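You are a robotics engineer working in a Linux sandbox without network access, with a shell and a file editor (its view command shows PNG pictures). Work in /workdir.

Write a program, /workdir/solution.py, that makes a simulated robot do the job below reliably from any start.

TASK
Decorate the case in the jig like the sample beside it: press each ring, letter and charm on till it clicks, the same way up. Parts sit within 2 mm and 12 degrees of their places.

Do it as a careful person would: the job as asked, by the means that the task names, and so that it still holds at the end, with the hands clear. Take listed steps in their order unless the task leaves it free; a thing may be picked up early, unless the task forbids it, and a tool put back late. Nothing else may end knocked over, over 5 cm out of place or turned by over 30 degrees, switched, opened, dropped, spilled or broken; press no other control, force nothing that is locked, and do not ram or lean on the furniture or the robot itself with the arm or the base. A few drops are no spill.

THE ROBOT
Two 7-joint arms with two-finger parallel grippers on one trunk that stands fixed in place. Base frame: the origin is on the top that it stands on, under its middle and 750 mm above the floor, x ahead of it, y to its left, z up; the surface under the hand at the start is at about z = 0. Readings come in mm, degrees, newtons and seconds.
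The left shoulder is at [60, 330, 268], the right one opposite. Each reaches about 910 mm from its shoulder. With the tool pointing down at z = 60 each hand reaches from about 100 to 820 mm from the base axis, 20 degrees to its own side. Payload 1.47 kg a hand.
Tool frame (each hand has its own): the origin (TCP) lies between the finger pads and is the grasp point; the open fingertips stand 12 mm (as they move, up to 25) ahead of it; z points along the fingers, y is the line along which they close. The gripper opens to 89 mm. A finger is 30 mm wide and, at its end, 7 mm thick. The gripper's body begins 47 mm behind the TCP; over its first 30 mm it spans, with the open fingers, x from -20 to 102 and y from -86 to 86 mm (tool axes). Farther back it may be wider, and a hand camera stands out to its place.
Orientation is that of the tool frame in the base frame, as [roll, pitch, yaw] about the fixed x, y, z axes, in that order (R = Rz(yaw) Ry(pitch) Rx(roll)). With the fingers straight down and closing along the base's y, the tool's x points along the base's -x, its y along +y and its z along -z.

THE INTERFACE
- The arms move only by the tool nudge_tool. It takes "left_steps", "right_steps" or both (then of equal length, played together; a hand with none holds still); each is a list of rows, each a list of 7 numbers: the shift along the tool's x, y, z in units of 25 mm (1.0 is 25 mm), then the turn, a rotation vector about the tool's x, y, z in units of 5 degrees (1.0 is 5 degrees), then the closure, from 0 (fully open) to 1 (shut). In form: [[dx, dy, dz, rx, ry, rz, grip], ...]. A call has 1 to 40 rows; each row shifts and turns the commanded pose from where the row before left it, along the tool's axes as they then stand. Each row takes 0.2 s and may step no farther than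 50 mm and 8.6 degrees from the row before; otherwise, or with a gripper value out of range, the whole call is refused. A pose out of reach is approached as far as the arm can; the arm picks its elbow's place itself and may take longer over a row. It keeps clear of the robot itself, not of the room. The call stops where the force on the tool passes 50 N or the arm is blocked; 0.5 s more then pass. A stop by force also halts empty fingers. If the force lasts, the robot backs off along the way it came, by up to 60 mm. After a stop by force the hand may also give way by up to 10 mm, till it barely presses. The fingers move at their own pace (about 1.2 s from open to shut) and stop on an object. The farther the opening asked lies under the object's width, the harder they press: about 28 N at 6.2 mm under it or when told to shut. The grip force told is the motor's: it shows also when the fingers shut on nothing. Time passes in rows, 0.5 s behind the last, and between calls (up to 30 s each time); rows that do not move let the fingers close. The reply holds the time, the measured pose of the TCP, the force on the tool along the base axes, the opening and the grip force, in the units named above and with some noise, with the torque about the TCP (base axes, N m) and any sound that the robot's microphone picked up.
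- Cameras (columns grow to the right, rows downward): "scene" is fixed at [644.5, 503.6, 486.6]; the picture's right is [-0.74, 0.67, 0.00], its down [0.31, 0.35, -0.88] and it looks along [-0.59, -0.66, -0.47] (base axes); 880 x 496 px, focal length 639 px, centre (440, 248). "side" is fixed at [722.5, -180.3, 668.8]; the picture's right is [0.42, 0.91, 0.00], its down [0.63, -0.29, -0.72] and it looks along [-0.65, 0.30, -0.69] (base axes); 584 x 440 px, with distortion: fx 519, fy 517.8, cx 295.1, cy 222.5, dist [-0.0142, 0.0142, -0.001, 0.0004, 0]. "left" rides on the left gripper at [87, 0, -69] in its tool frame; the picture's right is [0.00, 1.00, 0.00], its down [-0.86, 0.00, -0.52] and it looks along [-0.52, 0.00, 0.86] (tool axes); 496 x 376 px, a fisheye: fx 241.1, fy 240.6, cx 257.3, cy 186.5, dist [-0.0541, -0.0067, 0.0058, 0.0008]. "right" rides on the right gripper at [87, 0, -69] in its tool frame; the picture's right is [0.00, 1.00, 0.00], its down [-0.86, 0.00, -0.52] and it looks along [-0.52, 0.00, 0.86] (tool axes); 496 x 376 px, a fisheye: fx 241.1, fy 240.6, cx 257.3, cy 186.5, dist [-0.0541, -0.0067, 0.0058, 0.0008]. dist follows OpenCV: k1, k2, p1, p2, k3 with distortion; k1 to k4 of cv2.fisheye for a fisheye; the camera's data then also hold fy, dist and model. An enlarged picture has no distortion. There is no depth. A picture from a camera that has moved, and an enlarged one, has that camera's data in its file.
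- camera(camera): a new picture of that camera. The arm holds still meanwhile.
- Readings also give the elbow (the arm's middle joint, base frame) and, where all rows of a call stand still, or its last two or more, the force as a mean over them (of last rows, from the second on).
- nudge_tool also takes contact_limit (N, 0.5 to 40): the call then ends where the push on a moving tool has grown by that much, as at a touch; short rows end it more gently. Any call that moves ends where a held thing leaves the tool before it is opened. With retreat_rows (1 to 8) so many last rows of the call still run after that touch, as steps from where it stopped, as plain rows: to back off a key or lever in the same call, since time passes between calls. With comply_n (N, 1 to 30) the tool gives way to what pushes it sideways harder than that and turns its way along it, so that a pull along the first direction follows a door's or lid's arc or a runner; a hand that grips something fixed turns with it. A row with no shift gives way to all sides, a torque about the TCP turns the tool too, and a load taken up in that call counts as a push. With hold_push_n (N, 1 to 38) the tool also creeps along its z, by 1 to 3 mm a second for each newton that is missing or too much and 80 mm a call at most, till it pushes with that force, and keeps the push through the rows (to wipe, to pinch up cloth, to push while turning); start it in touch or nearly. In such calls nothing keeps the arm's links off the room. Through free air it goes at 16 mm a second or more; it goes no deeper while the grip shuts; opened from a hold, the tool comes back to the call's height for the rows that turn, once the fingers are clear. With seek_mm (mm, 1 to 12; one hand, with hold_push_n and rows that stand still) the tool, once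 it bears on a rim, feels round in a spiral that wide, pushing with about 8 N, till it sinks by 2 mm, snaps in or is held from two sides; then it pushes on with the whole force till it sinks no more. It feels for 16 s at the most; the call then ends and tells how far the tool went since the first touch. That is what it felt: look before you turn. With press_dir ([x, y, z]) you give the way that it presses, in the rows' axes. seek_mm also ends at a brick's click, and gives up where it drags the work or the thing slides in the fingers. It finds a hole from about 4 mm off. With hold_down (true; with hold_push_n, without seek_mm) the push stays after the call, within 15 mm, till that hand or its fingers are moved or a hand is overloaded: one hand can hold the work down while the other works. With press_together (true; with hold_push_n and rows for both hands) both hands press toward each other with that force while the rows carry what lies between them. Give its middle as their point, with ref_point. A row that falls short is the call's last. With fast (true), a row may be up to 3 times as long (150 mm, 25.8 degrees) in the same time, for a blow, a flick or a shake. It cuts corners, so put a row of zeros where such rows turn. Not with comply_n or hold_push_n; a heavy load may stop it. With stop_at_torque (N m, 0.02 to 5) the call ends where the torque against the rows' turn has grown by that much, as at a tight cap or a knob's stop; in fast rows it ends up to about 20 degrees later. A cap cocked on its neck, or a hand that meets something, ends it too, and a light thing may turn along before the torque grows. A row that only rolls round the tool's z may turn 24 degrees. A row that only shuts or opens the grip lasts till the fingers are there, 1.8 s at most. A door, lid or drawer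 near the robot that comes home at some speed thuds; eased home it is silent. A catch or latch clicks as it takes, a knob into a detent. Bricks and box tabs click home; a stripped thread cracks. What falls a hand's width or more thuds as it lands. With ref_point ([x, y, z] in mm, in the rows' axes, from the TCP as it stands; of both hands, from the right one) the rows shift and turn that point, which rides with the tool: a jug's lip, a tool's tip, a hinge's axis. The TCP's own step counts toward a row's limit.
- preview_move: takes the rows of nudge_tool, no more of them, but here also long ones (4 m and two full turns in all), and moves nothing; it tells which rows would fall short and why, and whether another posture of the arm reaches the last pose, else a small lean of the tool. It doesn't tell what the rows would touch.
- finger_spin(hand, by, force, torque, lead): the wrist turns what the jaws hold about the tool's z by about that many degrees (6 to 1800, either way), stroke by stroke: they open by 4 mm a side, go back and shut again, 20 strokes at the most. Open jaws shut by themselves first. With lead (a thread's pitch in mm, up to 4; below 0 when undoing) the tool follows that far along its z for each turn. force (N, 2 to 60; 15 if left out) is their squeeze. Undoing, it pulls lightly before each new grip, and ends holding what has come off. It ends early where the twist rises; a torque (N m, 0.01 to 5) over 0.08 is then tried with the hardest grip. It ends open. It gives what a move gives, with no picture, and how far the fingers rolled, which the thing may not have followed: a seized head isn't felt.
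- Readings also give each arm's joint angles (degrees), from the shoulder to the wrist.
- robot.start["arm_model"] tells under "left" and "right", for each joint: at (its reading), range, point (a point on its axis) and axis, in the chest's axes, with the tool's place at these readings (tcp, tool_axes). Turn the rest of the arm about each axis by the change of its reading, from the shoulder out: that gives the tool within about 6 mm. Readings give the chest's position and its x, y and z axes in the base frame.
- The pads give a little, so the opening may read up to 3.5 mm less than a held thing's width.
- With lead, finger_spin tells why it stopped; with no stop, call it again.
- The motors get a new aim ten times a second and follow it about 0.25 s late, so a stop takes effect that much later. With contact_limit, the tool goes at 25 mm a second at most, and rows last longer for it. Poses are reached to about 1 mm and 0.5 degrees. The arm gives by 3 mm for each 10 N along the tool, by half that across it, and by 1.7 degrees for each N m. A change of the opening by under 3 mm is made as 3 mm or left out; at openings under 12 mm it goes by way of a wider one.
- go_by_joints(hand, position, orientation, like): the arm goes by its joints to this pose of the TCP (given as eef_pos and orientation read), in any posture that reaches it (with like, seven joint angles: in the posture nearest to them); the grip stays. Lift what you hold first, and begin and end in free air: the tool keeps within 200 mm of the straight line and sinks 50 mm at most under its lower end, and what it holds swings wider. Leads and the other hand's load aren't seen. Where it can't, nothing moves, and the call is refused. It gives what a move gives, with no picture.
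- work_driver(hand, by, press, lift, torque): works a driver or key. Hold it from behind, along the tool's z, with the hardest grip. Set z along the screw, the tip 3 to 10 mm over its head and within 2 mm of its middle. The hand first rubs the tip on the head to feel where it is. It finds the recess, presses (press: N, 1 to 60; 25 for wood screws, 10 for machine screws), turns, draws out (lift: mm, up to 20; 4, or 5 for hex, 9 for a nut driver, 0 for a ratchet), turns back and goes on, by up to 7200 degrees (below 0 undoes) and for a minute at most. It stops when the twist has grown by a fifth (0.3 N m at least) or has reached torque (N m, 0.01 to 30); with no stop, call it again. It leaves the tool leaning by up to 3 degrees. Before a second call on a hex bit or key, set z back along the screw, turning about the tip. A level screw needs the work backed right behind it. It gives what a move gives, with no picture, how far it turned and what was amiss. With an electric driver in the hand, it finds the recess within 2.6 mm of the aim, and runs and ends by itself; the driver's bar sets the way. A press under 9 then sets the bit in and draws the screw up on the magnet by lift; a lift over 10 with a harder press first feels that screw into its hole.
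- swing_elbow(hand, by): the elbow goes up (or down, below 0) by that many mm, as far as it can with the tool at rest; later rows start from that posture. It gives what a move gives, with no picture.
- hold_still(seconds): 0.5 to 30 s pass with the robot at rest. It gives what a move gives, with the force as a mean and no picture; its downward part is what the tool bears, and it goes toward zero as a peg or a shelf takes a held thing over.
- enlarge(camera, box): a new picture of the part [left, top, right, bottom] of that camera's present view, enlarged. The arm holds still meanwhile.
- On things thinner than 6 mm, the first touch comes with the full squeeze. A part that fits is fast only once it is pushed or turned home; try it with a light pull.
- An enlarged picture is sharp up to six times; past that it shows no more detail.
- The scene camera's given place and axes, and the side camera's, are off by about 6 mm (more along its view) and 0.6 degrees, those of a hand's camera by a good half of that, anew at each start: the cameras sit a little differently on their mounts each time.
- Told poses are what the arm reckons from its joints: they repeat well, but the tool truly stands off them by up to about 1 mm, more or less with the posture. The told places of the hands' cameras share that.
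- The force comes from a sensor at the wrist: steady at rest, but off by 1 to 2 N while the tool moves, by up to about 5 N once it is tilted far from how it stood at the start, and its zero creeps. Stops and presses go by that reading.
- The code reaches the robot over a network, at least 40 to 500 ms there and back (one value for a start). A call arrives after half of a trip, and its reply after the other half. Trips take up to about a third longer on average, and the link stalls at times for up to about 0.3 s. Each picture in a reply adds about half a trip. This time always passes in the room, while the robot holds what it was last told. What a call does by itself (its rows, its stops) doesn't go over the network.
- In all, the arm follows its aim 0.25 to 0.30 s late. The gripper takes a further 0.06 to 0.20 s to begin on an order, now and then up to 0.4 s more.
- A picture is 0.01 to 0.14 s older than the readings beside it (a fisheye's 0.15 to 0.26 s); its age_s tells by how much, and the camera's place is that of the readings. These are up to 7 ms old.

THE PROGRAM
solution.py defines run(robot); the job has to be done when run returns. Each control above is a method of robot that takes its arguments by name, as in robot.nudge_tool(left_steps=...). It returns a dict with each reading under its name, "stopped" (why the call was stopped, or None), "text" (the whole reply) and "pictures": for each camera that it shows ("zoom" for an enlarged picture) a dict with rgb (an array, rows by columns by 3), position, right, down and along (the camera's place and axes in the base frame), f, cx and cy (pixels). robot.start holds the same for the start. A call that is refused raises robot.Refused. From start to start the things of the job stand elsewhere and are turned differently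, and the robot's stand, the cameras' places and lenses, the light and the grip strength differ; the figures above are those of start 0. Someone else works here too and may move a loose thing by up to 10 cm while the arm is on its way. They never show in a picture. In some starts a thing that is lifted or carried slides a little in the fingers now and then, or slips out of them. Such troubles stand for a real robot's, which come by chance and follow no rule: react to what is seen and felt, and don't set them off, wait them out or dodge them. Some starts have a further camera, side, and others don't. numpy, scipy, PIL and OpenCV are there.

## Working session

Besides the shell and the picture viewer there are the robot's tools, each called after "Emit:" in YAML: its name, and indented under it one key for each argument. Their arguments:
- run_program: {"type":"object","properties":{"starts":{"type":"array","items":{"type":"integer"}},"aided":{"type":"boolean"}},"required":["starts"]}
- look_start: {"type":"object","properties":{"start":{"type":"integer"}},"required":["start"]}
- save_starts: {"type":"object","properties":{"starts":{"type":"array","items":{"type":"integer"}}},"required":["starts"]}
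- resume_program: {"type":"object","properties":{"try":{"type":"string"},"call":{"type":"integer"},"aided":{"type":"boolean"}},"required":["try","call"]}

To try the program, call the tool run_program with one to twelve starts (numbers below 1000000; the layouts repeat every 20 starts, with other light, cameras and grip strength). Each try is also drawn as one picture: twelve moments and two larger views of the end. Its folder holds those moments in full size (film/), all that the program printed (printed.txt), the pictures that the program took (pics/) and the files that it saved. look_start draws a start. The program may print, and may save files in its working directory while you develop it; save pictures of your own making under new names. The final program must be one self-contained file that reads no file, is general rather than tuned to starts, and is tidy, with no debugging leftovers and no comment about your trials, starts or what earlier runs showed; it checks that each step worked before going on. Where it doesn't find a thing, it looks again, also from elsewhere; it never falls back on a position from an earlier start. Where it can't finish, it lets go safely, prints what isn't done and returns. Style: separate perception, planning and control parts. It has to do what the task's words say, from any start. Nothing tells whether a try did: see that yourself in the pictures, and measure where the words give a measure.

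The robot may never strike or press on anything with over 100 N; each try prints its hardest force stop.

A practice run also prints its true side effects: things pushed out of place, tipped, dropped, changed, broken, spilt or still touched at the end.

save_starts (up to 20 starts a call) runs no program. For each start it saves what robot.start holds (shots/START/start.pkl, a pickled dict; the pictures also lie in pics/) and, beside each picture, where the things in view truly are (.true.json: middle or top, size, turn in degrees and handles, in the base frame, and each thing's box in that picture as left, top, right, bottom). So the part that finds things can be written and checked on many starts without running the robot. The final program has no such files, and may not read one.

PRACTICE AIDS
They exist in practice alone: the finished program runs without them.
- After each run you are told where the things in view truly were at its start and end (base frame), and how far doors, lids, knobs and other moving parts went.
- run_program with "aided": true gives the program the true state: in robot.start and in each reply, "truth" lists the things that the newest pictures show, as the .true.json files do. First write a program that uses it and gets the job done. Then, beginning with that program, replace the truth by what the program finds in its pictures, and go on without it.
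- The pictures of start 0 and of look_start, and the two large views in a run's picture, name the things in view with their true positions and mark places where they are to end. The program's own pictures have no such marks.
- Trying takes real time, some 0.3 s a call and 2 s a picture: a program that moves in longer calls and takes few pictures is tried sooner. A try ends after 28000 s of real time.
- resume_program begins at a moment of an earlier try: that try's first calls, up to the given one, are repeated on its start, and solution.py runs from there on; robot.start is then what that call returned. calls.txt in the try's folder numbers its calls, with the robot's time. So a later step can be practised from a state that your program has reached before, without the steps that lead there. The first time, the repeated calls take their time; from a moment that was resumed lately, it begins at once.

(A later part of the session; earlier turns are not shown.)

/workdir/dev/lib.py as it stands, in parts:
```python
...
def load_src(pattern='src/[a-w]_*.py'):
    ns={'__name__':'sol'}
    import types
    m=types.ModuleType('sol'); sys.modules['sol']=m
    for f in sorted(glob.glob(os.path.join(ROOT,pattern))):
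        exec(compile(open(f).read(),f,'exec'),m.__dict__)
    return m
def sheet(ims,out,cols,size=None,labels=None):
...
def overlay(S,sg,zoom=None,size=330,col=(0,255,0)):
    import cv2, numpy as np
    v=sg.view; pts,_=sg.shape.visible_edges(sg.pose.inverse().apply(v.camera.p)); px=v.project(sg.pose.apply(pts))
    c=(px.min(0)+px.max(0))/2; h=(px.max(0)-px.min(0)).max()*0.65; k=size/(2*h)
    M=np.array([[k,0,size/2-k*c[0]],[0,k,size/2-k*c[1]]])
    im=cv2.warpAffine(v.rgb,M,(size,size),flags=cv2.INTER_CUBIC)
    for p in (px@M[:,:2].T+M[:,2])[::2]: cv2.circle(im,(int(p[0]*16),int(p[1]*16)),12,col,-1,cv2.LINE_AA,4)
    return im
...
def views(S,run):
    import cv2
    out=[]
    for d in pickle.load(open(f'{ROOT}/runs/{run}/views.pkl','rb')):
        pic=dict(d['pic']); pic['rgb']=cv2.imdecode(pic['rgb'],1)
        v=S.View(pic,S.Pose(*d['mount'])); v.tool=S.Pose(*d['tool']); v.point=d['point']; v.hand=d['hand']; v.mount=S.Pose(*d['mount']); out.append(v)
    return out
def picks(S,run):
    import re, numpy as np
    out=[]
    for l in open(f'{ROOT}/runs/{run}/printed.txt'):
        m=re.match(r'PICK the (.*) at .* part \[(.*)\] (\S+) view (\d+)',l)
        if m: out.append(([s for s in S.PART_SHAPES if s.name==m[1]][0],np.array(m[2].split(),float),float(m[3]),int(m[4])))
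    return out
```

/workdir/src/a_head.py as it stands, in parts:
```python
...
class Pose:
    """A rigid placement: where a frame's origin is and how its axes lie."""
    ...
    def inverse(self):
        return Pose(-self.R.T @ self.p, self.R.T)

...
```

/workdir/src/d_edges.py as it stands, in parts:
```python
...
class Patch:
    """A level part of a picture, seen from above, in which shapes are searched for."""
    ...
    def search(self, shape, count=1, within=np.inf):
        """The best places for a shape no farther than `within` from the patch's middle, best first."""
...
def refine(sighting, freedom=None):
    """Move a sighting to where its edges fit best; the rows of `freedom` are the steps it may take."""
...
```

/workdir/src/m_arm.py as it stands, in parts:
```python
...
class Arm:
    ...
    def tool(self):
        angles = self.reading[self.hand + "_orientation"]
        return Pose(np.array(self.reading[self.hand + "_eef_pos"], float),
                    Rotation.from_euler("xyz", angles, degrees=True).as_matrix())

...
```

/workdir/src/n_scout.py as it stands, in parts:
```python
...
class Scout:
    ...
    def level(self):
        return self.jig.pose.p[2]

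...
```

```bash
cd /workdir && cat src/n_scout.py src/p_job.py dev/debug.py dev/lib.py dev/build.sh
```

```text
# ---------------------------------------------------------------- control: looking

CASE_TOP_GUESS = 25.0           # until the fingers have felt it
LOOK_HEIGHT = 95.0              # TCP over the jig's case for a look straight down, clear of what stands around
SURVEY_HEIGHT = 165.0
HOVER = 20.0                    # fingertips over the case's top while carrying
TRAVEL_OPENING = 28.0


def vantage(point, height, yaw, back=0.0, aside=0.0):
    """The tool's pose that puts the camera over a point, set back from it and aside by so much."""
    return tool_down(at_height(point, height) + turn(yaw) @ [CAMERA_AHEAD - back, aside, 0], yaw)


class Scout:
    """Moves the hands' cameras about, and keeps what they have found."""

    def __init__(self, robot, crew):
        self.robot, self.crew = robot, crew
        self.jig = self.sample = None
        self.studs = []             # (shape, point in the axes of the jig's case)
        self.case_top = {}          # for each calibrated arm, the height at which it feels the jig's case

    @property
    def level(self):
        return self.jig.pose.p[2]

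    def watch(self, arm, point, height, yaw=None, back=0.0, aside=0.0):
        """Put the camera over a point: at this yaw if the arm can, else at the easiest one."""
        poses = [vantage(point, height, (yaw or 0) + extra, back, aside) for extra in (0, 90, 180, 270)]
        wanted = poses[:1] if yaw is not None and arm.strain(poses[0]) < 1 else []
        for pose in wanted + sorted(poses[len(wanted):], key=arm.strain):
            if arm.reaches(pose):
                return arm.move(pose)
        raise Setback(f"the {arm.hand} arm can't look at ({point[0]:.0f}, {point[1]:.0f})")

    def overviews(self):
        """The cases in wide pictures, taken from one place after the other."""
        for point in ([270, -120], [270, 120], [430, -250], [430, 250], [220, -380], [220, 380], [560, 0]):
            arm = self.crew.call(self.crew.nearest(point)[0])
            try:
                self.watch(arm, point, 300)
            except Setback:
                continue
            yield find_cases(arm.look_around(), at_height([400, 0], CASE_TOP_GUESS), (400, 700))

    def find_jig_and_sample(self):
        at_start = (find_cases(View(self.robot.start["pictures"][hand]), at_height([400, 0], CASE_TOP_GUESS), (400, 700))
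                    for hand in HANDS)
        for cases in chain(at_start, self.overviews()):
            for jig, sample in permutations(cases, 2):
                if jig.bare > 0.9 and sample.bare < 0.82 and distance(jig.pose.p, sample.pose.p) < 400:
                    self.jig, self.sample = jig, sample
                    return
        raise Setback("the jig and the sample weren't found")

    def calibrate(self, arm):
        """Correct the camera's mount from pictures of the studs all round, and its height by a touch."""
        self.crew.call(arm).open_to(0, now=False)
        middle, views = self.jig.pose.p, []
        yaws = sorted((self.jig.pose.yaw + extra for extra in (0, 90, 180, 270)),
                      key=lambda yaw: arm.wrist_angle(tool_down(middle, yaw)))
        for count, yaw in enumerate(yaws):
            stations = [(150, 45, 35 * (-1) ** count, 80), (LOOK_HEIGHT, 5, 0, 55), (65, 80, 0, 55)]
            for height, back, aside, radius in stations[::(-1) ** count]:
                pose = vantage(middle, self.level + height, yaw, back, aside)
                if arm.strain(pose) < 1.1 and arm.reaches(pose):
                    arm.move(pose)
                    views.append(arm.look(middle, radius))
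        fit = adjust_mount(views, self.jig) if len(views) >= 5 else None
        if fit is None or fit[2] > 0.5 or len(fit[1]) < 6:
            raise Setback(f"the {arm.hand} camera's pictures of the studs don't agree")
        mount, studs, _ = fit
        points = np.array([point for _, point in studs])
        seen_top = points[0, 2] - STUD.height
        felt_top = self.feel_case(arm, studs, seen_top)
        arm.mount = mount.shifted(views[0].told.R.T @ UP * (felt_top - seen_top))
        self.case_top[arm] = felt_top
        if not self.studs:
            self.jig.pose = Pose(at_height(middle, felt_top), self.jig.pose.R)
            self.studs = [(shape, at_height(self.jig.pose.inverse().apply(point), 0)) for shape, point in studs]

    def feel_case(self, arm, studs, seen_top):
        """The height of the case's top, by a light touch of the shut fingers where it is farthest from the studs."""
        spots = self.jig.pose.apply([[x, y, 0] for x in range(-55, 56, 2) for y in range(-16, 17, 2)])
        spot = max(spots, key=lambda spot: min(distance(spot, point) - 1.5 * shape.radius for shape, point in studs))
        above = min((tool_down(at_height(spot, seen_top + TIP_REACH + 25), self.jig.pose.yaw + extra)
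                     for extra in (0, 90, 180, 270)), key=arm.strain)
        arm.move(above)
        if not arm.feel(above.shifted(-45 * UP), TOUCH, 2.0):
            raise Setback(f"the {arm.hand} fingers didn't meet the case")
        felt = arm.tool.p[2] - TIP_REACH
        arm.open_to(TRAVEL_OPENING, now=False)
        arm.rise(felt + TIP_REACH + HOVER)
        return felt

    def surveyor(self, point):
        return self.crew.call(next(arm for arm in self.crew.nearest(point) if arm in self.case_top))

    def inspect(self, arm, middle, points):
        """Identify the parts near these points from close pictures, from further places as long as one isn't plain."""
        views, parts = [[] for _ in points], [None] * len(points)
        for count, (back, aside) in enumerate(((30, -45), (30, 45), (110, 0), (70, -110))):
            unsure = [i for i, part in enumerate(parts) if not (part and part.legible) and (part or count < 3)]
            if not unsure:
                break
            self.watch(arm, middle, self.level + SURVEY_HEIGHT, tool_yaw(arm.aim), back, aside)
            for i in unsure:
                views[i].append(arm.look(points[i], 28))
                if count:
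                    parts[i] = fit_part(views[i][-2:] if not parts[i] else views[i], points[i], 9) or parts[i]
        return parts

    def read_sample(self):
        """The places on the jig's case that get a part, each with the sample's part for it."""
        arm = self.surveyor(self.sample.pose.p)
        spots = np.array([spot for _, spot in self.studs])
        top = self.sample.pose.shifted(LETTER.height * UP)
        for back, aside in ((50, 0), (70, 60), (70, -60)):
            self.watch(arm, top.p, self.level + SURVEY_HEIGHT + 30, None, back, aside)
            points = spot_parts(arm.look(top.p, 100), top, CASE_SIZE / 2 + 10)
            pattern = lay_pattern(spots, np.reshape(points, (-1, 3)), top) if points else None
            if pattern:
                break
        else:
            raise Setback("the sample's parts don't match the studs of the case")
        parts = self.inspect(arm, top.p, pattern.apply(spots))
        found = [i for i, part in enumerate(parts) if part]
        self.sample.pose = fit_rigid(spots[found], np.array([parts[i].pose.p for i in found]))
        return [Place(*self.studs[i], parts[i], parts[i].pose.yaw - self.sample.pose.yaw) for i in found]

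    def gather(self, places):
        """Search the table around the jig, area by area, until there is a loose part for each of these places."""
        areas = [(x, y) for x in (-75, 45, -195, 165) for y in (-105, 105, 0, -220, 220)]
        parts, matches = [], {}
        for x, y in sorted(areas, key=lambda area: (max(abs(area[0]), abs(area[1])) > 110, area[1] == 0)):
            area = self.jig.pose @ Pose.level([x, y, 0], 0)
            arm = self.surveyor(area.p)
            try:
                self.watch(arm, area.p, self.level + SURVEY_HEIGHT + 20, None, 40)
                points = spot_parts(arm.look(area.p, 95), area, (76, 72))
                known = [part.pose.p for part in parts] + [(self.jig.pose @ p.seated).p for p in places if p.done]
                points = [point for point in points if not self.sample.holds(point)
                          and all(distance(point, other) > 10 for other in known)]
                for part in self.inspect(arm, area.p, points):
                    if part and all(distance(part.pose.p, other.pose.p) > 10 for other in parts):
                        parts.append(part)
            except Setback:
                continue
            matches = match_parts([place for place in places if not place.done], parts, self.jig)
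            if len(matches) == sum(not place.done for place in places):
                break
        return matches

    def sight_stud(self, arm, place, places, yaw):
        """Look straight down at a place, and bring the case's pose up to date by its stud."""
        for _ in range(2):
            self.jig.pose = Pose(at_height(self.jig.pose.p, self.case_top[arm]), self.jig.pose.R)
            bare = [other for other in places if not other.done]
            expected = self.jig.pose.apply([other.spot + STUD.height * UP for other in bare])
            target = expected[bare.index(place)]
            self.watch(arm, target, self.level + LOOK_HEIGHT, yaw)
            points = np.reshape([s.pose.p for s in find_studs(arm.look(target, 40), self.jig)], (-1, 3))
            pairs = dict(pair_up(expected, points, 7, 1.5)[1]) if len(points) else {}
            if bare.index(place) in pairs:
                self.jig.pose = self.jig.pose.shifted(points[pairs[bare.index(place)]] - target)
                return
            self.find_jig_again(arm)
            yaw += 180
        raise Setback("its stud isn't to be seen")

    def find_jig_again(self, arm):
        self.watch(arm, self.jig.pose.p, self.level + SURVEY_HEIGHT + 60, None, 70)
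        cases = find_cases(arm.look(self.jig.pose.p, 200), self.jig.pose.p, (200, 200))
        for case in sorted(cases, key=lambda case: distance(case.pose.p, self.jig.pose.p))[:1]:
            self.jig.pose = Pose.level(case.pose.p, self.jig.pose.yaw + wrap(case.pose.yaw - self.jig.pose.yaw, 180))

    def sight_part(self, arm, part, hover):
        """Measure a part anew, from straight above and then from the pose in which the fingers wait over it."""
        self.watch(arm, part.pose.p, self.level + LOOK_HEIGHT, tool_yaw(hover))
        views = [arm.look(part.pose.p, 22)]
        arm.move(hover)
        views.append(arm.look(part.pose.p, 22))
        return fit_part(views, part.pose.p, 5, [part.shape])


# ---------------------------------------------------------------- control: fitting the parts

PRESS_FORCES = (16, 24, 32, 40)
STUD_TOP = 2.45                 # a part that rests higher than this over its seat has missed the stud
MAX_ATTEMPTS = 4


class Job:
    """Takes the parts to their places, one by one."""

    def __init__(self, robot):
        self.crew = Crew(robot)
        self.scout = Scout(robot, self.crew)
        self.places = []

    def prepare(self):
        for arm in self.crew.arms:
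            arm.open_to(TRAVEL_OPENING, now=False)
        self.scout.find_jig_and_sample()
        for arm in self.crew.nearest(self.scout.jig.pose.p):
            try:
                self.scout.calibrate(arm)
            except Setback as trouble:
                print("Working without an arm:", trouble)
        if not self.scout.case_top:
            raise Setback("neither arm could measure the jig")
        self.places = self.scout.read_sample()

    def decorate(self):
        supply = self.scout.gather(self.places)
        for place in assembly_order(self.places):
            if place in supply:
                self.transfer(place, supply[place])

    def choose(self, place, part):
        """The arm, grip and camera side that leave most room and strain least, among those in reach."""
        seat = self.scout.jig.pose @ place.seated
        options = []
        for worth, grip in rated_grips(place, [other for other in self.places if other.done]):
            for arm, side in product(self.scout.case_top, (90, -90)):
                strain = max(arm.strain(grip.tool(pose, side)) for pose in (part.pose, seat))
                options.append((min(worth, 2.5) + 0.3 * worth - strain ** 2 - 3 * (strain > 1), arm, grip, side))
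        tried = []
        for _, arm, grip, side in sorted(options, key=lambda option: -option[0]):
            if (arm, grip.direction, side) not in tried:
                tried.append((arm, grip.direction, side))
                pick, put = grip.tool(part.pose, side), grip.tool(seat, side)
                if self.crew.call(arm).reaches(self.over(pick), pick, self.over(pick), self.over(put), put):
                    return arm, grip, side
        raise Setback("no arm reaches both it and its place")

    def over(self, pose):
        return Pose(at_height(pose.p, self.scout.level + TIP_REACH + HOVER), pose.R)

    def transfer(self, place, part):
        arm, grip, side = self.choose(place, part)
        self.scout.sight_stud(arm, place, self.places, tool_yaw(grip.tool(self.scout.jig.pose @ place.seated, side)))
        held = self.pick(arm, place, part, grip, side)
        self.put(arm, place, grip, held)

    def pick(self, arm, place, part, grip, side):
        """Take a part; gives its pose in the tool's axes."""
        arm.open_to(grip.width + 9, now=False)
        seen = self.scout.sight_part(arm, part, self.over(grip.tool(part.pose, side)))
        if seen is None:
            raise Setback("the part is no longer where it was")
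        part = same_way_up(seen, place.model, part.pose.yaw)
        grasp = grip.tool(part.pose, side)
        if arm.feel(grasp.shifted(9 * UP), TOUCH) or arm.feel(grasp, TOUCH):
            raise Setback("the fingers met something")
        held = arm.tool.inverse() @ part.pose
        arm.open_to(0)
        if abs(arm.opening - grip.width) > 2:
            raise Setback("the fingers missed the part")
        self.first = fit_held(arm.look(part.pose.p, 22), part.shape, arm.tool, held)
        DBG('pick', arm, place, part, grip, grasp, held, self.first)
        arm.rise(self.over(grasp).p[2])
        return held

    def put(self, arm, place, grip, held):
        shape = place.model.shape
        seat = self.scout.jig.pose @ place.seated
        held = Pose(np.array([held.p[0], self.first[0].p[1], held.p[2]]), held.R)
        goal = tool_down(np.zeros(3), tool_yaw(seat @ held.inverse()))
        goal = goal.shifted(seat.p - goal.apply(held.p))
        arm.move(self.over(goal).shifted(-8 * goal.R[:, 0]), 25)
        view = arm.look(seat.p + 5 * UP, 28)
        now = fit_held(view, shape, arm.tool, held)
        stud = Patch(view, (self.scout.jig.pose @ Pose.level(place.spot + STUD.height * UP, 0)), (12, 12), 8.0).search(place.stud, within=5)[0]
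        DBG('hover', arm, seat, now, self.first, stud)
        for attempt, (dx, dy) in enumerate([(0, 0), *polygon(1.0, 6)]):
            aim = goal.shifted([dx, dy, 0])
            arm.feel(aim.shifted(7 * UP), TOUCH)
            arm.feel(aim.shifted(-3 * UP), TOUCH, 1.5)
            level = arm.tool.p[2] - goal.p[2]
            DBG('touch', arm, goal, level)
            if level < STUD_TOP:
                break
            arm.rise(goal.p[2] + 7)
        for force in PRESS_FORCES:
            arm.feel(arm.aim.shifted(-25 * UP), force, 1.5)
            DBG('press', arm, goal, force)
            if arm.heard_click or arm.tool.p[2] < goal.p[2] - 0.8:
                break
        place.done = clicked = arm.heard_click
        arm.open_to(arm.opening + 2 * RELEASE_GAP)
        arm.rise(self.over(goal).p[2])
        if not clicked:
            arm.open_to(0)
            top = tool_down(seat.p + TIP_REACH * UP, tool_yaw(goal))
            arm.feel(top.shifted(7 * UP), TOUCH)
            arm.feel(top.shifted(-3 * UP), TOUCH, 1.5)
            DBG('toptouch', arm, top, 0)
            for force in PRESS_FORCES[1:]:
                arm.feel(arm.aim.shifted(-25 * UP), force, 1.5)
                DBG('toppress', arm, top, force)
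                if arm.heard_click:
                    place.done = True
                    break
            arm.rise(self.over(goal).p[2])
            arm.open_to(TRAVEL_OPENING, now=False)


def run(robot):
    job = Job(robot)
    job.prepare()
    job.decorate()
    for arm in job.crew.arms:
        arm.park()


# ---- dev only
import pickle, time as _time
np.set_printoptions(precision=2, suppress=True, linewidth=200)
_views=[]
def _rv(R): return Rotation.from_matrix(R).as_rotvec(degrees=True)
def _h(p): return f"{p.p} tilt {np.degrees(np.arctan2(p.R[0,2],-p.R[2,2])):.1f}"
def _arm(arm,goal):
    r=arm.reading; h=arm.hand
    return f"t{r['time']:.0f} err {arm.tool.p-goal.p} rot {_rv(arm.tool.R@goal.R.T).round(1)} F {r[h+'_contact_force']} w {arm.opening} {'SNAP' if arm.heard_click else ''} {[l for l in r['text'].splitlines() if 'heard' in l and 'snap' not in l] or ''}"
def DBG(tag,arm,*a):
    if tag=='pick':
        place,part,grip,grasp,held,first=a
        print(f"PICK {place} {arm.hand} yaw {tool_yaw(grasp):.0f} dir {grip.direction} off {grip.offset} part {part.pose.p} {part.pose.yaw:.1f} view {len(_views)-1}")
        print('   ',_arm(arm,grasp),'held',held.p,'seen-held',first[0].p-held.p,_h(first[0]).split(']')[1],round(first[1],2))
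    elif tag=='hover':
        seat,now,first,stud=a
        print('    hover moved',now[0].p-first[0].p,_h(now[0]).split(']')[1],round(now[1],2),'stud(tool xy)',(arm.tool.R.T@(stud.pose.p-seat.p))[:2],round(stud.score,2),'seat',seat.p,'view',len(_views)-1)
    else:
        print('   ',tag,_arm(arm,a[0]),round(a[1],2))
_look=Arm.look
def look(self,point,radius):
    v=_look(self,point,radius)
    _views.append(dict(hand=self.hand,point=np.array(point),tool=(self.tool.p,self.tool.R),mount=(self.mount.p,self.mount.R),pic=dict(rgb=cv2.imencode('.png',v.rgb)[1],position=v.told.p,right=v.told.R[:,0],down=v.told.R[:,1],along=v.told.R[:,2],f=v.focal[0],cx=v.centre[0]+.5,cy=v.centre[1]+.5)))
    v.index=len(_views)-1
    return v
Arm.look=look
def _wrap(owner,name,show):
    f=owner[name] if isinstance(owner,dict) else getattr(owner,name)
    def g(*a,**k):
        r=f(*a,**k); show(r,*a,**k); return r
    if isinstance(owner,dict): owner[name]=g
    else: setattr(owner,name,g)
_wrap(globals(),'adjust_mount',lambda r,views,case: print('mount',len(views),r and (r[0].p,_rv(r[0].R),len(r[1]),r[1][0][1][2].round(1),round(r[2],2))))
_wrap(Scout,'calibrate',lambda r,s,arm: print('calibrated',arm.hand,round(s.case_top[arm],2),'t',arm.reading['time']))
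_wrap(Scout,'read_sample',lambda r,s: print('sample',s.sample.pose.p,round(s.sample.pose.yaw,1),'jig',s.jig.pose.p,round(s.jig.pose.yaw,1),''.join(f"\n   {p.model.shape.name:12}{p.spot[:2]} {wrap(p.yaw,p.model.shape.period or 1e-9):.1f} {s.sample.pose.inverse().apply(p.model.pose.p)-p.spot} {np.linalg.norm(p.model.face,axis=2).mean():.0f}" for p in r)))
_wrap(Scout,'inspect',lambda r,s,arm,m,pts: print('inspect',arm.hand,m.round(),'t',arm.reading['time'],'view',len(_views),[f"{p.shape.name}{p.pose.p.round(1)}" if p else f"None{q.round()}" for p,q in zip(r,pts)] if len(pts)!=len(s.studs) else sum(p is None for p in r)))
_wrap(Scout,'gather',lambda r,s,places: print('gather',len(r),[round(v.likeness(k.model),2) for k,v in r.items() if v.shape is LETTER]))
_run=run
def run(robot):
    t=_time.process_time()
    try: _run(robot)
    finally:
        pickle.dump(_views,open('views.pkl','wb')); print('cpu',round(_time.process_time()-t),'views',len(_views))
import glob, pickle, sys, os
ROOT='/workdir'
def load_src(pattern='src/[a-w]_*.py'):
    ns={'__name__':'sol'}
    import types
    m=types.ModuleType('sol'); sys.modules['sol']=m
    for f in sorted(glob.glob(os.path.join(ROOT,pattern))):
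        exec(compile(open(f).read(),f,'exec'),m.__dict__)
    return m
def sheet(ims,out,cols,size=None,labels=None):
    import cv2, numpy as np
    if size: ims=[cv2.resize(i,(size,int(size*i.shape[0]/i.shape[1])),interpolation=cv2.INTER_AREA) for i in ims]
    h=max(i.shape[0] for i in ims); w=max(i.shape[1] for i in ims)
    W=np.zeros((h*((len(ims)+cols-1)//cols),w*cols,3),np.uint8)
    for k,i in enumerate(ims):
        y,x=h*(k//cols),w*(k%cols); W[y:y+i.shape[0],x:x+i.shape[1]]=i
        if labels: cv2.putText(W,labels[k],(x+3,y+14),0,0.45,(255,255,0),1)
    cv2.imwrite(out,W[...,::-1])
def overlay(S,sg,zoom=None,size=330,col=(0,255,0)):
    import cv2, numpy as np
    v=sg.view; pts,_=sg.shape.visible_edges(sg.pose.inverse().apply(v.camera.p)); px=v.project(sg.pose.apply(pts))
    c=(px.min(0)+px.max(0))/2; h=(px.max(0)-px.min(0)).max()*0.65; k=size/(2*h)
    M=np.array([[k,0,size/2-k*c[0]],[0,k,size/2-k*c[1]]])
    im=cv2.warpAffine(v.rgb,M,(size,size),flags=cv2.INTER_CUBIC)
    for p in (px@M[:,:2].T+M[:,2])[::2]: cv2.circle(im,(int(p[0]*16),int(p[1]*16)),12,col,-1,cv2.LINE_AA,4)
    return im
def shape_of(S,name):
    key={'lens':'lens ring','letter':'letter','holder':'ring holder','gem':'gem','star':'star','heart':'heart','flower':'flower'}
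    n=[v for k,v in key.items() if k in name][0]
    return [s for s in S.PART_SHAPES if s.name==n][0]
def views(S,run):
    import cv2
    out=[]
    for d in pickle.load(open(f'{ROOT}/runs/{run}/views.pkl','rb')):
        pic=dict(d['pic']); pic['rgb']=cv2.imdecode(pic['rgb'],1)
        v=S.View(pic,S.Pose(*d['mount'])); v.tool=S.Pose(*d['tool']); v.point=d['point']; v.hand=d['hand']; v.mount=S.Pose(*d['mount']); out.append(v)
    return out
def picks(S,run):
    import re, numpy as np
    out=[]
    for l in open(f'{ROOT}/runs/{run}/printed.txt'):
        m=re.match(r'PICK the (.*) at .* part \[(.*)\] (\S+) view (\d+)',l)
        if m: out.append(([s for s in S.PART_SHAPES if s.name==m[1]][0],np.array(m[2].split(),float),float(m[3]),int(m[4])))
    return out
#!/bin/bash
cd /workdir
if [ "$1" = final ]; then cat src/[a-w]_*.py > solution.py; else cat src/[a-w]_*.py dev/debug.py $@ > solution.py; fi
python3 -c "import ast;ast.parse(open('solution.py').read())"; wc -l solution.py
```

```bash
cd /workdir && cat runs/013_start0/printed.txt | cut -c1-260; ls runs/013_start0 runs/013_start0/film
```

```text
mount 12 (array([-2.51,  0.14, -2.31]), array([-0.26,  0.18, -0.21]), 15, np.float64(30.2), np.float64(0.25))
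calibrated right 29.6 t 55.6
mount 12 (array([0.26, 0.64, 2.87]), array([-0.26,  0.43, -0.06]), 15, np.float64(30.3), np.float64(0.14))
calibrated left 30.0 t 109.9
inspect right [ 315. -187.   33.] t 126.5 view 55 0
sample [ 316.12 -198.71   22.52] 0.1 jig [316.5   8.   29.6] 0.0 
   lens ring   [67.47 25.92] 0.0 [ 0.03  0.16 -1.03] 25
   lens ring   [25.56 25.78] 0.0 [ 0.18 -0.01 -1.87] 30
   lens ring   [46.54 25.86] 0.0 [ 0.38 -0.08 -2.01] 26
   ring holder [-60.48   3.71] 0.0 [-0.26 -0.1   0.65] 2
   letter      [-0.61 30.56] 0.3 [0.25 0.32 0.54] 85
   letter      [-29.45  21.67] 0.1 [0.06 0.21 0.36] 56
   letter      [-29.29   3.76] 0.3 [-0.22  0.24  0.85] 45
   letter      [-0.4  12.71] 0.2 [-0.15 -0.05  1.99] 103
   letter      [ -0.37 -23.32] 0.3 [-0.05 -0.09 -0.84] 57
   heart       [-60.56  30.65] 0.1 [-0.95  0.03 -0.37] 54
   letter      [-0.43 -5.33] 0.1 [-0.13  0.28  2.26] 97
   gem         [ 33.43 -14.31] 0.1 [ 0.45 -0.25 -0.14] 108
   flower      [-60.38 -23.11] 0.1 [-0.42 -0.53 -0.17] 23
   star        [ 64.97 -14.04] 0.1 [ 1.12 -0.42 -0.85] 74
   letter      [-29.23 -14.36] 0.1 [-0.3   0.3   0.62] 113
inspect left [242. -97.  30.] t 177.6 view 64 ['heart[ 219.8 -116.7   32. ]', 'letter[ 270.6 -116.5   33.1]', 'star[220.4 -68.6  32.2]', 'letter[270.7 -68.4  32. ]']
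inspect right [242. 113.  30.] t 203.1 view 71 ['lens ring[270.   94.7  30.7]', 'ring holder[270.2 144.8  32.1]', 'letter[219.9 144.8  32.9]']
inspect right [362. -97.  30.] t 220.8 view 80 ['lens ring[369.6 -68.8  31.8]', 'letter[ 319.9 -116.7   34.6]', 'letter[ 369.7 -116.5   34.4]', 'flower[319.7 -68.8  33.7]']
inspect left [362. 113.  30.] t 245.0 view 89 ['lens ring[320.5 145.1  31. ]', 'letter[320.8  95.   33.4]', 'letter[370.6  95.4  32.3]', 'gem[370.4 145.3  33. ]']
gather 15 [1.0, 0.97, 0.98, 0.98, 0.99, 0.98, 0.99]
PICK the letter at (-0, 13) mm from the case's middle left yaw 90 dir 90 off 0 part [ 320.78 -116.31   32.97] -89.7 view 92
    t270 err [ 0.12 -0.09  0.53] rot [0.2 0.  0.2] F [-0.3, 0.1, 0.3] w 14.7   held [-0.02  0.12 18.84] seen-held [-2.31 -0.24  3.03]  tilt -0.6 0.96
    hover moved [ 3.09  0.54 -5.06]  tilt -7.6 0.74 stud(tool xy) [-0.56  0.7 ] 0.51 seat [317.22  21.88  38.  ] view 93
    touch t279 err [ 0.15 -0.07  1.46] rot [-0.1  0.2  0. ] F [-0.5, 0.4, 0.2] w 14.7   1.46
    press t281 err [ 0.15 -0.37  1.06] rot [-0.   0.2  0. ] F [-0.3, 0.2, 0.0] w 14.7   16
    press t283 err [-0.35 -0.37 -0.24] rot [-0.   0.2  0. ] F [-1.0, 0.9, 1.6] w 14.7 SNAP  24
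PICK the letter at (-1, 31) mm from the case's middle left yaw 90 dir 0 off 7 part [ 270.56 -116.29   33.  ] 0.2 view 97
    t300 err [-0.13 -0.21  0.3 ] rot [ 0.  -0.1 -0. ] F [-0.2, 0.3, -0.1] w 14.7   held [ 6.8  -0.09 18.7 ] seen-held [-2.18  0.06  2.91]  tilt 0.2 0.94
    hover moved [ 0.37  0.07 -0.18]  tilt -0.0 0.93 stud(tool xy) [0.89 0.43] 0.43 seat [317.39  39.99  38.  ] view 98
    touch t308 err [-0.01 -0.19  0.8 ] rot [-0.1 -0.1 -0.1] F [-0.5, 0.4, 0.5] w 14.7   0.8
    press t310 err [ 0.09 -0.49  0.8 ] rot [-0.1 -0.1 -0.1] F [-0.5, 0.7, 0.9] w 14.7   16
    press t312 err [-0.01 -0.59  0.7 ] rot [-0.4 -0.1 -0.1] F [-1.0, 1.1, 2.8] w 14.7   24
    press t315 err [-0.21 -0.99 -1.1 ] rot [-0.4  0.1 -0. ] F [-1.1, 1.2, 2.5] w 14.7 SNAP  32
PICK the flower at (-60, -23) mm from the case's middle left yaw 120 dir 30 off 0 part [320.69 -68.63  32.86] 0.2 view 102
    t330 err [ 0.01 -0.47  0.24] rot [-0.1  0.  -0.1] F [-0.3, -0.1, -0.1] w 16.6   held [-0.33 -0.2  18.44] seen-held [ 0.28  0.35 -0.33]  tilt -0.7 0.55
    hover moved [0.25 0.01 0.09]  tilt -0.4 0.45 stud(tool xy) [2.09 0.25] 0.5 seat [257.35 -14.61  38.  ] view 103
    touch t338 err [ 0.06 -0.08  0.56] rot [-0.   0.1  0.2] F [-0.3, 0.4, 0.6] w 16.6   0.56
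    press t340 err [ 0.06 -0.58  0.66] rot [-0.   0.1  0.2] F [-0.3, 0.7, 1.7] w 16.6   16
    press t342 err [-0.04 -0.38 -0.74] rot [-0.1  0.   0.2] F [-0.5, 0.6, 1.0] w 16.6 SNAP  24
PICK the ring holder at (-60, 4) mm from the case's middle right yaw -90 dir 0 off 0 part [270.23 144.49  33.57] -0.1 view 107
    t368 err [-0.23  0.21  1.03] rot [-0.1  0.   0.1] F [-0.1, 0.3, 0.6] w 26.9   held [-0.08  0.23 19.23] seen-held [-0.45 -0.49  0.95]  tilt 0.7 0.74
    hover moved [-1.39  0.25  1.74]  tilt -0.2 0.57 stud(tool xy) [-4.1   0.88] 0.46 seat [256.1   11.51  37.6 ] view 108
    touch t376 err [-0.76  0.11  2.27] rot [ 0. -0. -0.] F [-0.1, 0.3, 0.4] w 26.9   2.27
    press t377 err [0.04 1.01 2.27] rot [ 0. -0. -0.] F [-0.3, -0.3, 2.1] w 26.9   16
    press t380 err [0.04 0.41 0.97] rot [ 0. -0. -0.] F [-0.1, 0.6, 1.7] w 26.9 SNAP  24
PICK the letter at (-29, 4) mm from the case's middle left yaw -180 dir 90 off 0 part [320.8   95.45  33.47] 0.4 view 112
    t403 err [-0.5   0.05 -0.27] rot [-0.1  0.1 -0. ] F [-0.1, -0.1, -0.3] w 14.7   held [ 0.56 -0.01 18.03] seen-held [ 1.16  0.26 -1.09]  tilt -1.8 0.7
    hover moved [-0.31  0.03 -0.03]  tilt -0.6 0.71 stud(tool xy) [-0.01  0.17] 0.54 seat [287.28  12.48  38.  ] view 113
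    touch t411 err [0.48 0.37 1.27] rot [0.  0.  0.1] F [-0.3, -0.1, 0.3] w 14.7   1.27
    press t413 err [0.08 0.47 1.27] rot [0.  0.  0.1] F [0.2, -0.3, 1.1] w 14.7   16
    press t415 err [ 0.28 -0.43  0.07] rot [0.  0.  0.1] F [0.1, 0.4, -0.2] w 14.7 SNAP  24
PICK the letter at (-29, 22) mm from the case's middle left yaw 90 dir 0 off 7 part [271.1  -68.6   33.02] 0.2 view 117
    t431 err [0.33 0.1  0.38] rot [ 0.3  0.2 -0. ] F [-0.2, 0.1, -0.2] w 14.7   held [ 7.09  0.36 18.84] seen-held [-2.75 -0.14  2.87]  tilt -0.1 0.95
    hover moved [ 0.07 -0.45  0.08]  tilt -0.9 0.93 stud(tool xy) [0.23 0.15] 0.66 seat [287.57  30.81  38.  ] view 118
    touch t439 err [ 0.12 -0.11  0.86] rot [-0.1 -0.2 -0. ] F [-0.1, 0.0, 0.5] w 14.7   0.86
    press t441 err [ 0.32 -0.41 -0.14] rot [-0.1 -0.1 -0. ] F [-0.1, 0.0, -0.6] w 14.7 SNAP  16
PICK the letter at (-0, -5) mm from the case's middle right yaw -90 dir 0 off -7 part [220.33 144.17  33.15] 0.1 view 122
    t463 err [ 0.26 -0.27  0.55] rot [0.4 0.1 0. ] F [-0.1, 0.3, 0.1] w 14.7   held [ 7.17 -0.22 18.95] seen-held [-1.4   0.26  1.93]  tilt -0.4 0.89
    hover moved [-0.78 -0.31  1.3 ]  tilt 0.2 0.88 stud(tool xy) [0.01 0.47] 0.7 seat [315.87   3.13  37.6 ] view 123
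    touch t472 err [ 0.56 -0.37  1.65] rot [-0.2  0.1 -0. ] F [-0.2, 0.4, 0.7] w 14.7   1.65
    press t474 err [ 0.76 -0.07  0.65] rot [-0.   0.   0.1] F [0.2, 0.6, -0.5] w 14.7 SNAP  16
PICK the letter at (-0, -23) mm from the case's middle left yaw 90 dir 0 off -7 part [370.58  95.3   33.06] 0.2 view 127
    t496 err [-0.   -0.1   0.14] rot [ 0.2  0.  -0.1] F [-0.3, 0.1, -0.2] w 14.7   held [-7.03  0.01 18.47] seen-held [-3.07  0.15  3.06]  tilt 0.2 0.96
    hover moved [-0.07 -0.03 -0.25]  tilt 1.1 0.93 stud(tool xy) [1.89 0.  ] 0.32 seat [317.46 -13.76  38.  ] view 128
    touch t504 err [-0.05 -0.11  1.03] rot [-0.2 -0.1 -0.2] F [-0.3, 0.0, 0.7] w 14.7   1.03
    press t506 err [ 0.05 -0.61  0.93] rot [ 0.  -0.  -0.2] F [-1.0, 0.9, 2.5] w 14.7   16
    press t509 err [-0.35 -0.61 -0.27] rot [ 0.2  0.  -0.3] F [-1.1, 0.4, 1.9] w 14.7 SNAP  24
PICK the letter at (-29, -14) mm from the case's middle right yaw -90 dir 0 off -7 part [ 370.06 -116.89   33.95] 0.1 view 132
    t532 err [-0.17  0.29  0.45] rot [-0.  -0.1 -0.2] F [-0.1, 0.4, 0.6] w 14.7   held [ 6.71  0.18 18.85] seen-held [-3.09 -0.1   4.25]  tilt 0.1 0.94
    hover moved [-0.17 -0.08  0.19]  tilt -0.1 0.9 stud(tool xy) [-0.42  0.58] 0.74 seat [287.36  -5.93  37.6 ] view 133
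    touch t541 err [-0.14  0.14  2.45] rot [-0.1 -0.2  0.3] F [-0.2, 0.1, 1.6] w 14.7   2.45
    touch t545 err [0.66 0.04 2.35] rot [-0.1 -0.1 -0.3] F [-0.3, 0.5, 0.7] w 14.7   2.35
    press t546 err [0.96 0.84 2.25] rot [-0.1 -0.1 -0.2] F [-0.6, 0.1, 2.0] w 14.7   16
    press t549 err [0.66 0.44 1.15] rot [-0.1 -0.1 -0.2] F [-0.4, -0.1, 2.1] w 14.7 SNAP  24
PICK the heart at (-61, 31) mm from the case's middle left yaw 90 dir 0 off 3.5 part [ 220.46 -116.51   32.79] 0.2 view 137
    t571 err [0.65 0.21 0.21] rot [ 0.  -0.3 -0.2] F [0.0, 0.0, -0.1] w 16.3   held [ 3.71  0.74 18.5 ] seen-held [-0.07 -0.63  0.1 ]  tilt -0.5 0.69
    hover moved [-0.65 -0.09  0.27]  tilt -0.3 0.67 stud(tool xy) [0.41 0.25] 0.55 seat [257.49  39.93  38.  ] view 138
    touch t579 err [-0.31 -0.54  2.2 ] rot [0.2 0.1 0.1] F [-2.0, 0.3, -0.6] w 16.3   2.2
    press t581 err [-0.31 -0.44  1.1 ] rot [-0.1  0.1 -0.1] F [-1.7, 0.0, 0.6] w 16.3   16
    press t583 err [-0.31 -0.14  1.  ] rot [-0.1  0.2 -0.1] F [-3.2, 0.4, 3.2] w 16.3   24
    press t586 err [-0.11 -1.74 -0.8 ] rot [-0.2  0.3 -0.3] F [-4.3, 0.3, 4.8] w 16.6   32
    toptouch t595 err [ 0.81 -0.23  1.2 ] rot [ 0.2 -0.  -0.2] F [0.1, -0.1, 0.4] w 0.0   0
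    toppress t597 err [ 1.11 -0.53 -0.3 ] rot [ 0.2 -0.1 -0.2] F [-0.6, 1.2, 2.9] w 0.0 SNAP  24
PICK the lens ring at (26, 26) mm from the case's middle left yaw 180 dir 90 off -3.5 part [320.73 145.26  31.85] -0.1 view 142
    t611 err [ 0.37 -0.35 -0.65] rot [-0.1 -0.1  0.1] F [-0.2, 0.0, -0.1] w 17.6   held [-3.9  -0.39 19.65] seen-held [-0.17  0.42  0.81]  tilt 0.2 0.96
    hover moved [0.21 0.1  0.05]  tilt 0.1 0.93 stud(tool xy) [0.09 0.59] 0.78 seat [343.    34.06  36.  ] view 143
    touch t619 err [ 0.4  -0.48  2.05] rot [ 0.1  0.  -0. ] F [-0.2, -0.1, 0.4] w 17.6   2.05
    press t621 err [ 0.4  -0.78  1.95] rot [ 0.1  0.  -0. ] F [-0.4, 0.4, 1.9] w 17.6   16
    press t623 err [ 0.3  -0.48  0.75] rot [-0. -0. -0.] F [-0.8, 0.6, 1.1] w 17.6 SNAP  24
PICK the lens ring at (47, 26) mm from the case's middle right yaw 180 dir 90 off -3.5 part [270.8   94.73  32.11] -0.1 view 147
    t646 err [-0.7  -0.22  0.19] rot [-0.1  0.  -0.2] F [-0.3, 0.4, 1.0] w 17.6   held [-2.81 -0.25 20.58] seen-held [-0.38  0.21  0.69]  tilt 0.4 0.93
    hover moved [-0.15 -0.11  0.06]  tilt 0.4 0.87 stud(tool xy) [ 0.01 -0.11] 0.91 seat [363.31  33.28  35.6 ] view 148
    touch t654 err [-0.11  0.48  2.52] rot [-0.1  0.   0. ] F [-0.1, 0.1, 1.7] w 17.6   2.52
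    touch t658 err [ 0.99 -0.22  2.32] rot [-0.  0.  0.] F [-0.3, 0.6, 0.8] w 17.6   2.32
    press t660 err [1.39 0.48 2.42] rot [-0.1  0.   0. ] F [-0.5, 0.4, 2.3] w 17.6   16
    press t662 err [0.69 1.18 1.32] rot [-0.2 -0.1  0.2] F [-0.4, -0.8, 2.9] w 17.6 SNAP  24
PICK the lens ring at (67, 26) mm from the case's middle right yaw 180 dir 90 off -3.5 part [369.99 -69.22  31.32] -0.1 view 152
    t676 err [-0.09  0.23 -0.62] rot [-0.1 -0.2  0. ] F [0.0, 0.7, 0.8] w 17.6   held [-3.44  0.19 19.77] seen-held [ 0.17 -0.2  -0.06]  tilt 0.4 0.96
    hover moved [-0.09  0.01  0.02]  tilt 0.6 0.87 stud(tool xy) [-0.03 -0.11] 0.91 seat [384.27  34.25  35.6 ] view 153
    touch t685 err [0.18 0.26 1.53] rot [ 0.1  0.2 -0. ] F [-0.3, 0.1, 1.6] w 17.6   1.53
    press t687 err [0.08 0.16 0.23] rot [ 0.1  0.2 -0. ] F [-0.7, 0.1, 0.5] w 17.6 SNAP  16
PICK the star at (65, -14) mm from the case's middle left yaw 90 dir 0 off 0 part [220.82 -68.63  32.84] 0.2 view 157
    t709 err [ 0.23 -0.37  0.06] rot [ 0.  -0.1 -0.1] F [-0.2, -0.3, 0.0] w 19.5   held [-0.37  1.41 18.46] seen-held [ 2.   -0.46 -2.27]  tilt -0.2 0.71
    hover moved [-0.23  0.17  0.48]  tilt -0.1 0.66 stud(tool xy) [ 2.13 -0.05] 0.54 seat [383.26  -5.01  38.  ] view 158
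    touch t718 err [ 0.49 -0.62  0.74] rot [ 0.  -0.1  0.1] F [0.0, 0.0, 0.4] w 19.5   0.74
    press t720 err [ 0.49 -1.02  0.74] rot [ 0.  -0.1  0.1] F [-0.3, 0.1, 1.4] w 19.5   16
    press t722 err [ 0.39 -1.42  0.64] rot [ 0.  -0.1  0.2] F [-0.7, 0.8, 2.7] w 19.5   24
    press t725 err [ 0.29 -1.22 -0.76] rot [ 0.  -0.1  0.1] F [-0.2, 0.3, 1.3] w 19.5 SNAP  32
PICK the gem at (33, -14) mm from the case's middle left yaw 165 dir 75 off 0 part [370.32 145.21  33.48] 0.3 view 162
    t741 err [ 0.38 -0.21  0.32] rot [-0.  -0.1  0.1] F [-0.2, -0.1, -0.2] w 16.6   held [-0.55 -0.08 18.82] seen-held [-1.02  0.03  1.18]  tilt 2.0 0.86
    hover moved [-0.19 -0.05  0.49]  tilt 2.1 0.84 stud(tool xy) [-0.25  0.49] 0.55 seat [351.3   -5.85  38.  ] view 163
    touch t750 err [-0.32 -0.36  1.88] rot [ 0.1 -0.1  0.1] F [-0.7, 0.3, 0.4] w 16.6   1.88
    press t752 err [-0.42 -0.46  1.48] rot [ 0.1 -0.1  0.1] F [-0.7, 0.3, 0.6] w 16.6   16
    press t754 err [-0.42 -0.66  1.38] rot [ 0.1 -0.1  0.1] F [-1.3, 1.4, 2.2] w 16.6   24
    press t757 err [-0.72 -0.26  0.08] rot [ 0.1 -0.1  0.1] F [-1.1, 0.9, 0.5] w 16.6 SNAP  32
cpu 113 views 164
runs/013_start0:
calls.txt
film
film.png
pics
printed.txt
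solution.py
views.pkl

runs/013_start0/film:
00_0s.png
01_25s.png
02_60s.png
03_115s.png
04_145s.png
05_192s.png
06_238s.png
07_299s.png
08_370s.png
09_512s.png
10_631s.png
11_764s.png
```

View /workdir/start0/pics/000_side.png

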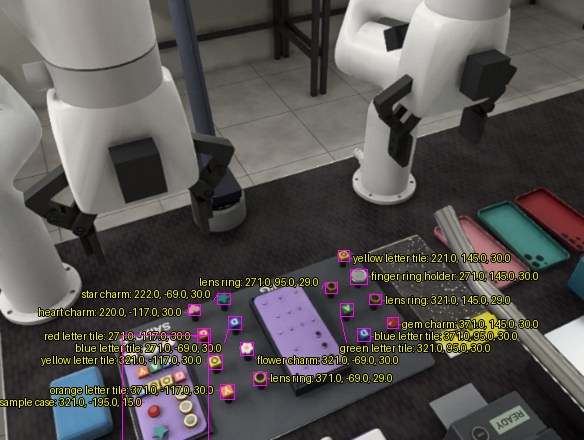

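```bash
cd /workdir && python3 -c "
import json
d=json.load(open('shots/0/pics/000_left.true.json'))
print(type(d)); print(json.dumps(d[:3] if isinstance(d,list) else d)[:1500])
"; cat dev/t7.py | head -40; grep -n "" runs/013_start0/calls.txt | sed -n 195,235p | cut -c1-200
```

```text
<class 'dict'>
{"time_s": 0.0, "things": [{"name": "lens ring", "centre": [321.0, 145.0, 29.0], "size": [18.0, 18.0, 6.0], "yaw": -90.0, "tilt": 0, "foot_top_z": [26.0, 32.0], "box": [235, 81, 247, 93]}, {"name": "lens ring", "centre": [271.0, 95.0, 29.0], "size": [18.0, 18.0, 6.0], "yaw": -90.0, "tilt": 0, "foot_top_z": [26.0, 32.0], "box": [203, 54, 215, 65]}, {"name": "lens ring", "centre": [371.0, -69.0, 29.0], "size": [18.0, 18.0, 6.0], "yaw": -90.0, "tilt": 0, "foot_top_z": [26.0, 32.0], "box": [122, 120, 132, 130]}, {"name": "star charm", "centre": [222.0, -69.0, 30.0], "size": [21.0, 20.0, 8.0], "yaw": -90.0, "tilt": 0, "foot_top_z": [26.0, 34.0], "box": [111, 40, 126, 55]}, {"name": "gem charm", "centre": [371.0, 145.0, 30.0], "size": [17.0, 17.0, 8.0], "yaw": -90.0, "tilt": 0, "foot_top_z": [26.0, 34.0], "box": [237, 112, 248, 122]}, {"name": "red letter tile", "centre": [271.0, -117.0, 30.0], "size": [15.0, 15.0, 8.0], "yaw": -90.0, "tilt": 0, "foot_top_z": [26.0, 34.0], "box": [94, 73, 106, 84]}, {"name": "yellow letter tile", "centre": [221.0, 145.0, 30.0], "size": [15.0, 15.0, 8.0], "yaw": -90.0, "tilt": 0, "foot_top_z": [26.0, 34.0], "box": [235, 23, 246, 33]}, {"name": "yellow letter tile", "centre": [321.0, -117.0, 30.0], "size": [15.0, 15.0, 8.0], "yaw": -90.0, "tilt": 0, "foot_top_z": [26.0, 34.0], "box": [97, 98, 109, 108]}, {"name": "blue letter tile", "centre": [371.0, 95.0, 30.0], "size": [15.0, 15.0, 8.0], "yaw": -90.0, "tilt": 0, "foot_top_z": [26.0, 34.0], "box":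 [
import sys; sys.path.insert(0,'dev')
import lib,pickle,numpy as np,time,cv2,json
S=lib.load_src()
np.set_printoptions(precision=2,suppress=True,linewidth=170,floatmode='fixed',sign=' ')
run='013_start0'; V=lib.views(S,run); top={'left':30.0,'right':29.6}
ims=[];ims2=[]
for sh,p,yaw,i in lib.picks(S,run):
    t=np.array([round((p[0]-21)/50)*50+21,min((-117,-69,95,145),key=lambda y:abs(y-p[1])),top[V[i].hand]-4+sh.height])
    R=V[i].tool.R; o=''
    for k in (i-2,i-1,i):
        sg=S.refine(S.Patch(V[k],S.Pose.level(t,0),(22,22),4.0).search(sh,within=3)[0])
        o+=f" {(R.T@(sg.pose.p-t))[:2]} {sg.score:.2f}"
    print(f"{sh.name:12}{V[i].hand[0]} {S.tool_yaw(V[i].tool):5.0f} {S.tool_yaw(V[i-2].tool):5.0f} r{S.distance(t,[60,330 if V[i].hand=='left' else -330]):.0f}",o)
    ims.append(lib.overlay(S,sg,size=240))
    ims2.append(cv2.resize(V[i+1].rgb,(240,240),interpolation=cv2.INTER_AREA))
lib.sheet(ims+[ims[0]*0]+ims2,'pics/s.png',8)
195:195 271.4 s nudge_tool
196:196 274.8 s nudge_tool
197:197 274.9 s enlarge
198:198 276.9 s nudge_tool
199:199 279.0 s nudge_tool
200:200 280.7 s nudge_tool
201:201 283.1 s nudge_tool
202:202 284.1 s nudge_tool
203:203 285.7 s nudge_tool
204:204 285.8 s preview_move
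205:205 285.9 s preview_move
206:206 289.8 s nudge_tool
207:207 289.9 s enlarge
208:208 290.4 s preview_move
209:209 292.4 s nudge_tool
210:210 292.5 s enlarge
211:211 294.6 s nudge_tool
212:212 294.7 s enlarge
213:213 297.2 s nudge_tool
214:214 298.7 s nudge_tool
215:215 299.9 s nudge_tool
216:216 300.0 s enlarge
217:217 301.8 s nudge_tool
218:218 304.2 s nudge_tool
219:219 304.3 s enlarge
220:220 306.3 s nudge_tool
221:221 308.3 s nudge_tool
222:222 310.1 s nudge_tool
223:223 312.4 s nudge_tool
224:224 315.1 s nudge_tool
225:225 316.2 s nudge_tool
226:226 317.8 s nudge_tool
227:227 317.9 s preview_move
228:228 318.0 s preview_move
229:229 320.2 s nudge_tool
230:230 320.3 s enlarge
231:231 320.8 s preview_move
232:232 322.4 s nudge_tool
233:233 322.5 s enlarge
234:234 324.6 s nudge_tool
235:235 324.7 s enlarge
```

```bash
cd /workdir && cat > dev/t8.py <<'EOF'
import sys; sys.path.insert(0,'dev')
from lib import *
import numpy as np, re
from dataclasses import replace
S=load_src(); np.set_printoptions(precision=2,suppress=True,linewidth=200)
run=sys.argv[1]
V=views(S,run); ims=[]
def fit(view,shape,tool,expected,tilt):
    guess=tool@expected; half=shape.radius+14
    rough=S.Patch(view,guess,(half,half),4.0).search(replace(shape,period=0),within=8)[0]
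    ahead,across,down=tool.R.T; z=np.zeros(3)
    fr=[[*ahead,*z],[*across,*z]]+([[*z,*(8*across)]] if tilt else [])
    f=S.refine(replace(rough,shape=shape),np.array(fr))
    return f
for shape,p,yaw,i in picks(S,run):
    held=V[i].tool.inverse()@S.Pose.level(p,yaw)
    line=f'{shape.name:12}'
    for tilt in (0,1):
        r=[]
        for k in (i,i+1):
            f=fit(V[k],shape,V[k].tool,held,tilt); h=V[k].tool.inverse()@f.pose
            r.append((h.p-held.p,np.degrees(np.arctan2(h.R[0,2],-h.R[2,2])),f.score))
            if tilt: ims.append(overlay(S,f,size=230))
        line+=f' | {r[0][0][:2]} moved {(r[1][0]-r[0][0])[:2]} tilt {r[0][1]:.1f} {r[1][1]:.1f} sc {r[0][2]:.2f} {r[1][2]:.2f}'
    print(line)
sheet(ims,'/tmp/t8.png',6)
EOF
python3 dev/t8.py 013_start0
```

```text
letter       | [ 0.37 -0.08] moved [-0.97  0.15] tilt -0.2 -0.2 sc 0.85 0.71 | [ 0.37 -0.08] moved [-0.99  0.14] tilt -0.3 -0.5 sc 0.84 0.71
letter       | [0.25 0.13] moved [0.18 0.12] tilt 0.0 0.0 sc 0.88 0.86 | [0.26 0.14] moved [0.26 0.11] tilt 0.2 -1.1 sc 0.88 0.86
flower       | [-0.09  0.41] moved [ 0.33 -0.02] tilt 0.1 0.1 sc 0.55 0.46 | [-0.09  0.41] moved [ 0.33 -0.02] tilt -0.0 -0.0 sc 0.55 0.46
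ring holder  | [ 0.34 -0.52] moved [-0.17  0.21] tilt -0.1 -0.1 sc 0.71 0.57 | [ 0.33 -0.52] moved [-0.36  0.22] tilt 0.0 1.6 sc 0.71 0.53
letter       | [-0.04  0.02] moved [-0.48  0.03] tilt -0.1 -0.1 sc 0.78 0.67 | [0.03 0.03] moved [-0.33  0.02] tilt 0.3 1.6 sc 0.76 0.73
letter       | [-0.37  0.08] moved [ 0.2  -0.45] tilt -0.3 -0.3 sc 0.89 0.84 | [-0.34  0.08] moved [-0.15 -0.47] tilt -0.0 -4.9 sc 0.89 0.74
letter       | [0.24 0.25] moved [ 0.3  -0.41] tilt 0.4 0.4 sc 0.86 0.83 | [0.21 0.25] moved [ 0.3  -0.41] tilt -0.3 -0.3 sc 0.86 0.83
letter       | [-0.12  0.29] moved [-0.26 -0.05] tilt -0.2 -0.2 sc 0.81 0.81 | [-0.12  0.29] moved [-0.29 -0.04] tilt -0.2 0.2 sc 0.81 0.80
letter       | [ 0.49 -0.2 ] moved [ 0.04 -0.14] tilt 0.0 -0.0 sc 0.83 0.81 | [ 0.53 -0.2 ] moved [-0.05 -0.14] tilt -1.1 -2.0 sc 0.81 0.81
heart        | [-0.06 -1.1 ] moved [-0.39 -0.09] tilt -0.0 0.0 sc 0.69 0.66 | [-0.06 -1.07] moved [-0.41 -0.1 ] tilt -0.6 -0.5 sc 0.68 0.67
lens ring    | [0.51 0.44] moved [0.25 0.09] tilt 0.1 0.1 sc 0.95 0.92 | [0.51 0.44] moved [0.25 0.09] tilt -0.4 -0.6 sc 0.94 0.92
lens ring    | [0.25 0.18] moved [-0.09 -0.11] tilt -0.0 0.0 sc 0.92 0.86 | [0.25 0.18] moved [-0.09 -0.12] tilt -0.3 -0.2 sc 0.92 0.86
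lens ring    | [ 0.16 -0.2 ] moved [-0.07  0.01] tilt 0.2 0.2 sc 0.96 0.87 | [ 0.15 -0.2 ] moved [-0.07  0.01] tilt 0.4 0.6 sc 0.96 0.87
star         | [-0.14 -0.38] moved [0.23 0.21] tilt 0.0 0.0 sc 0.74 0.70 | [-0.15 -0.39] moved [0.25 0.22] tilt 1.3 0.9 sc 0.73 0.69
gem          | [0.03 0.09] moved [ 0.25 -0.05] tilt 0.1 0.1 sc 0.80 0.79 | [0.06 0.08] moved [ 0.23 -0.04] tilt 1.3 0.7 sc 0.81 0.80
```

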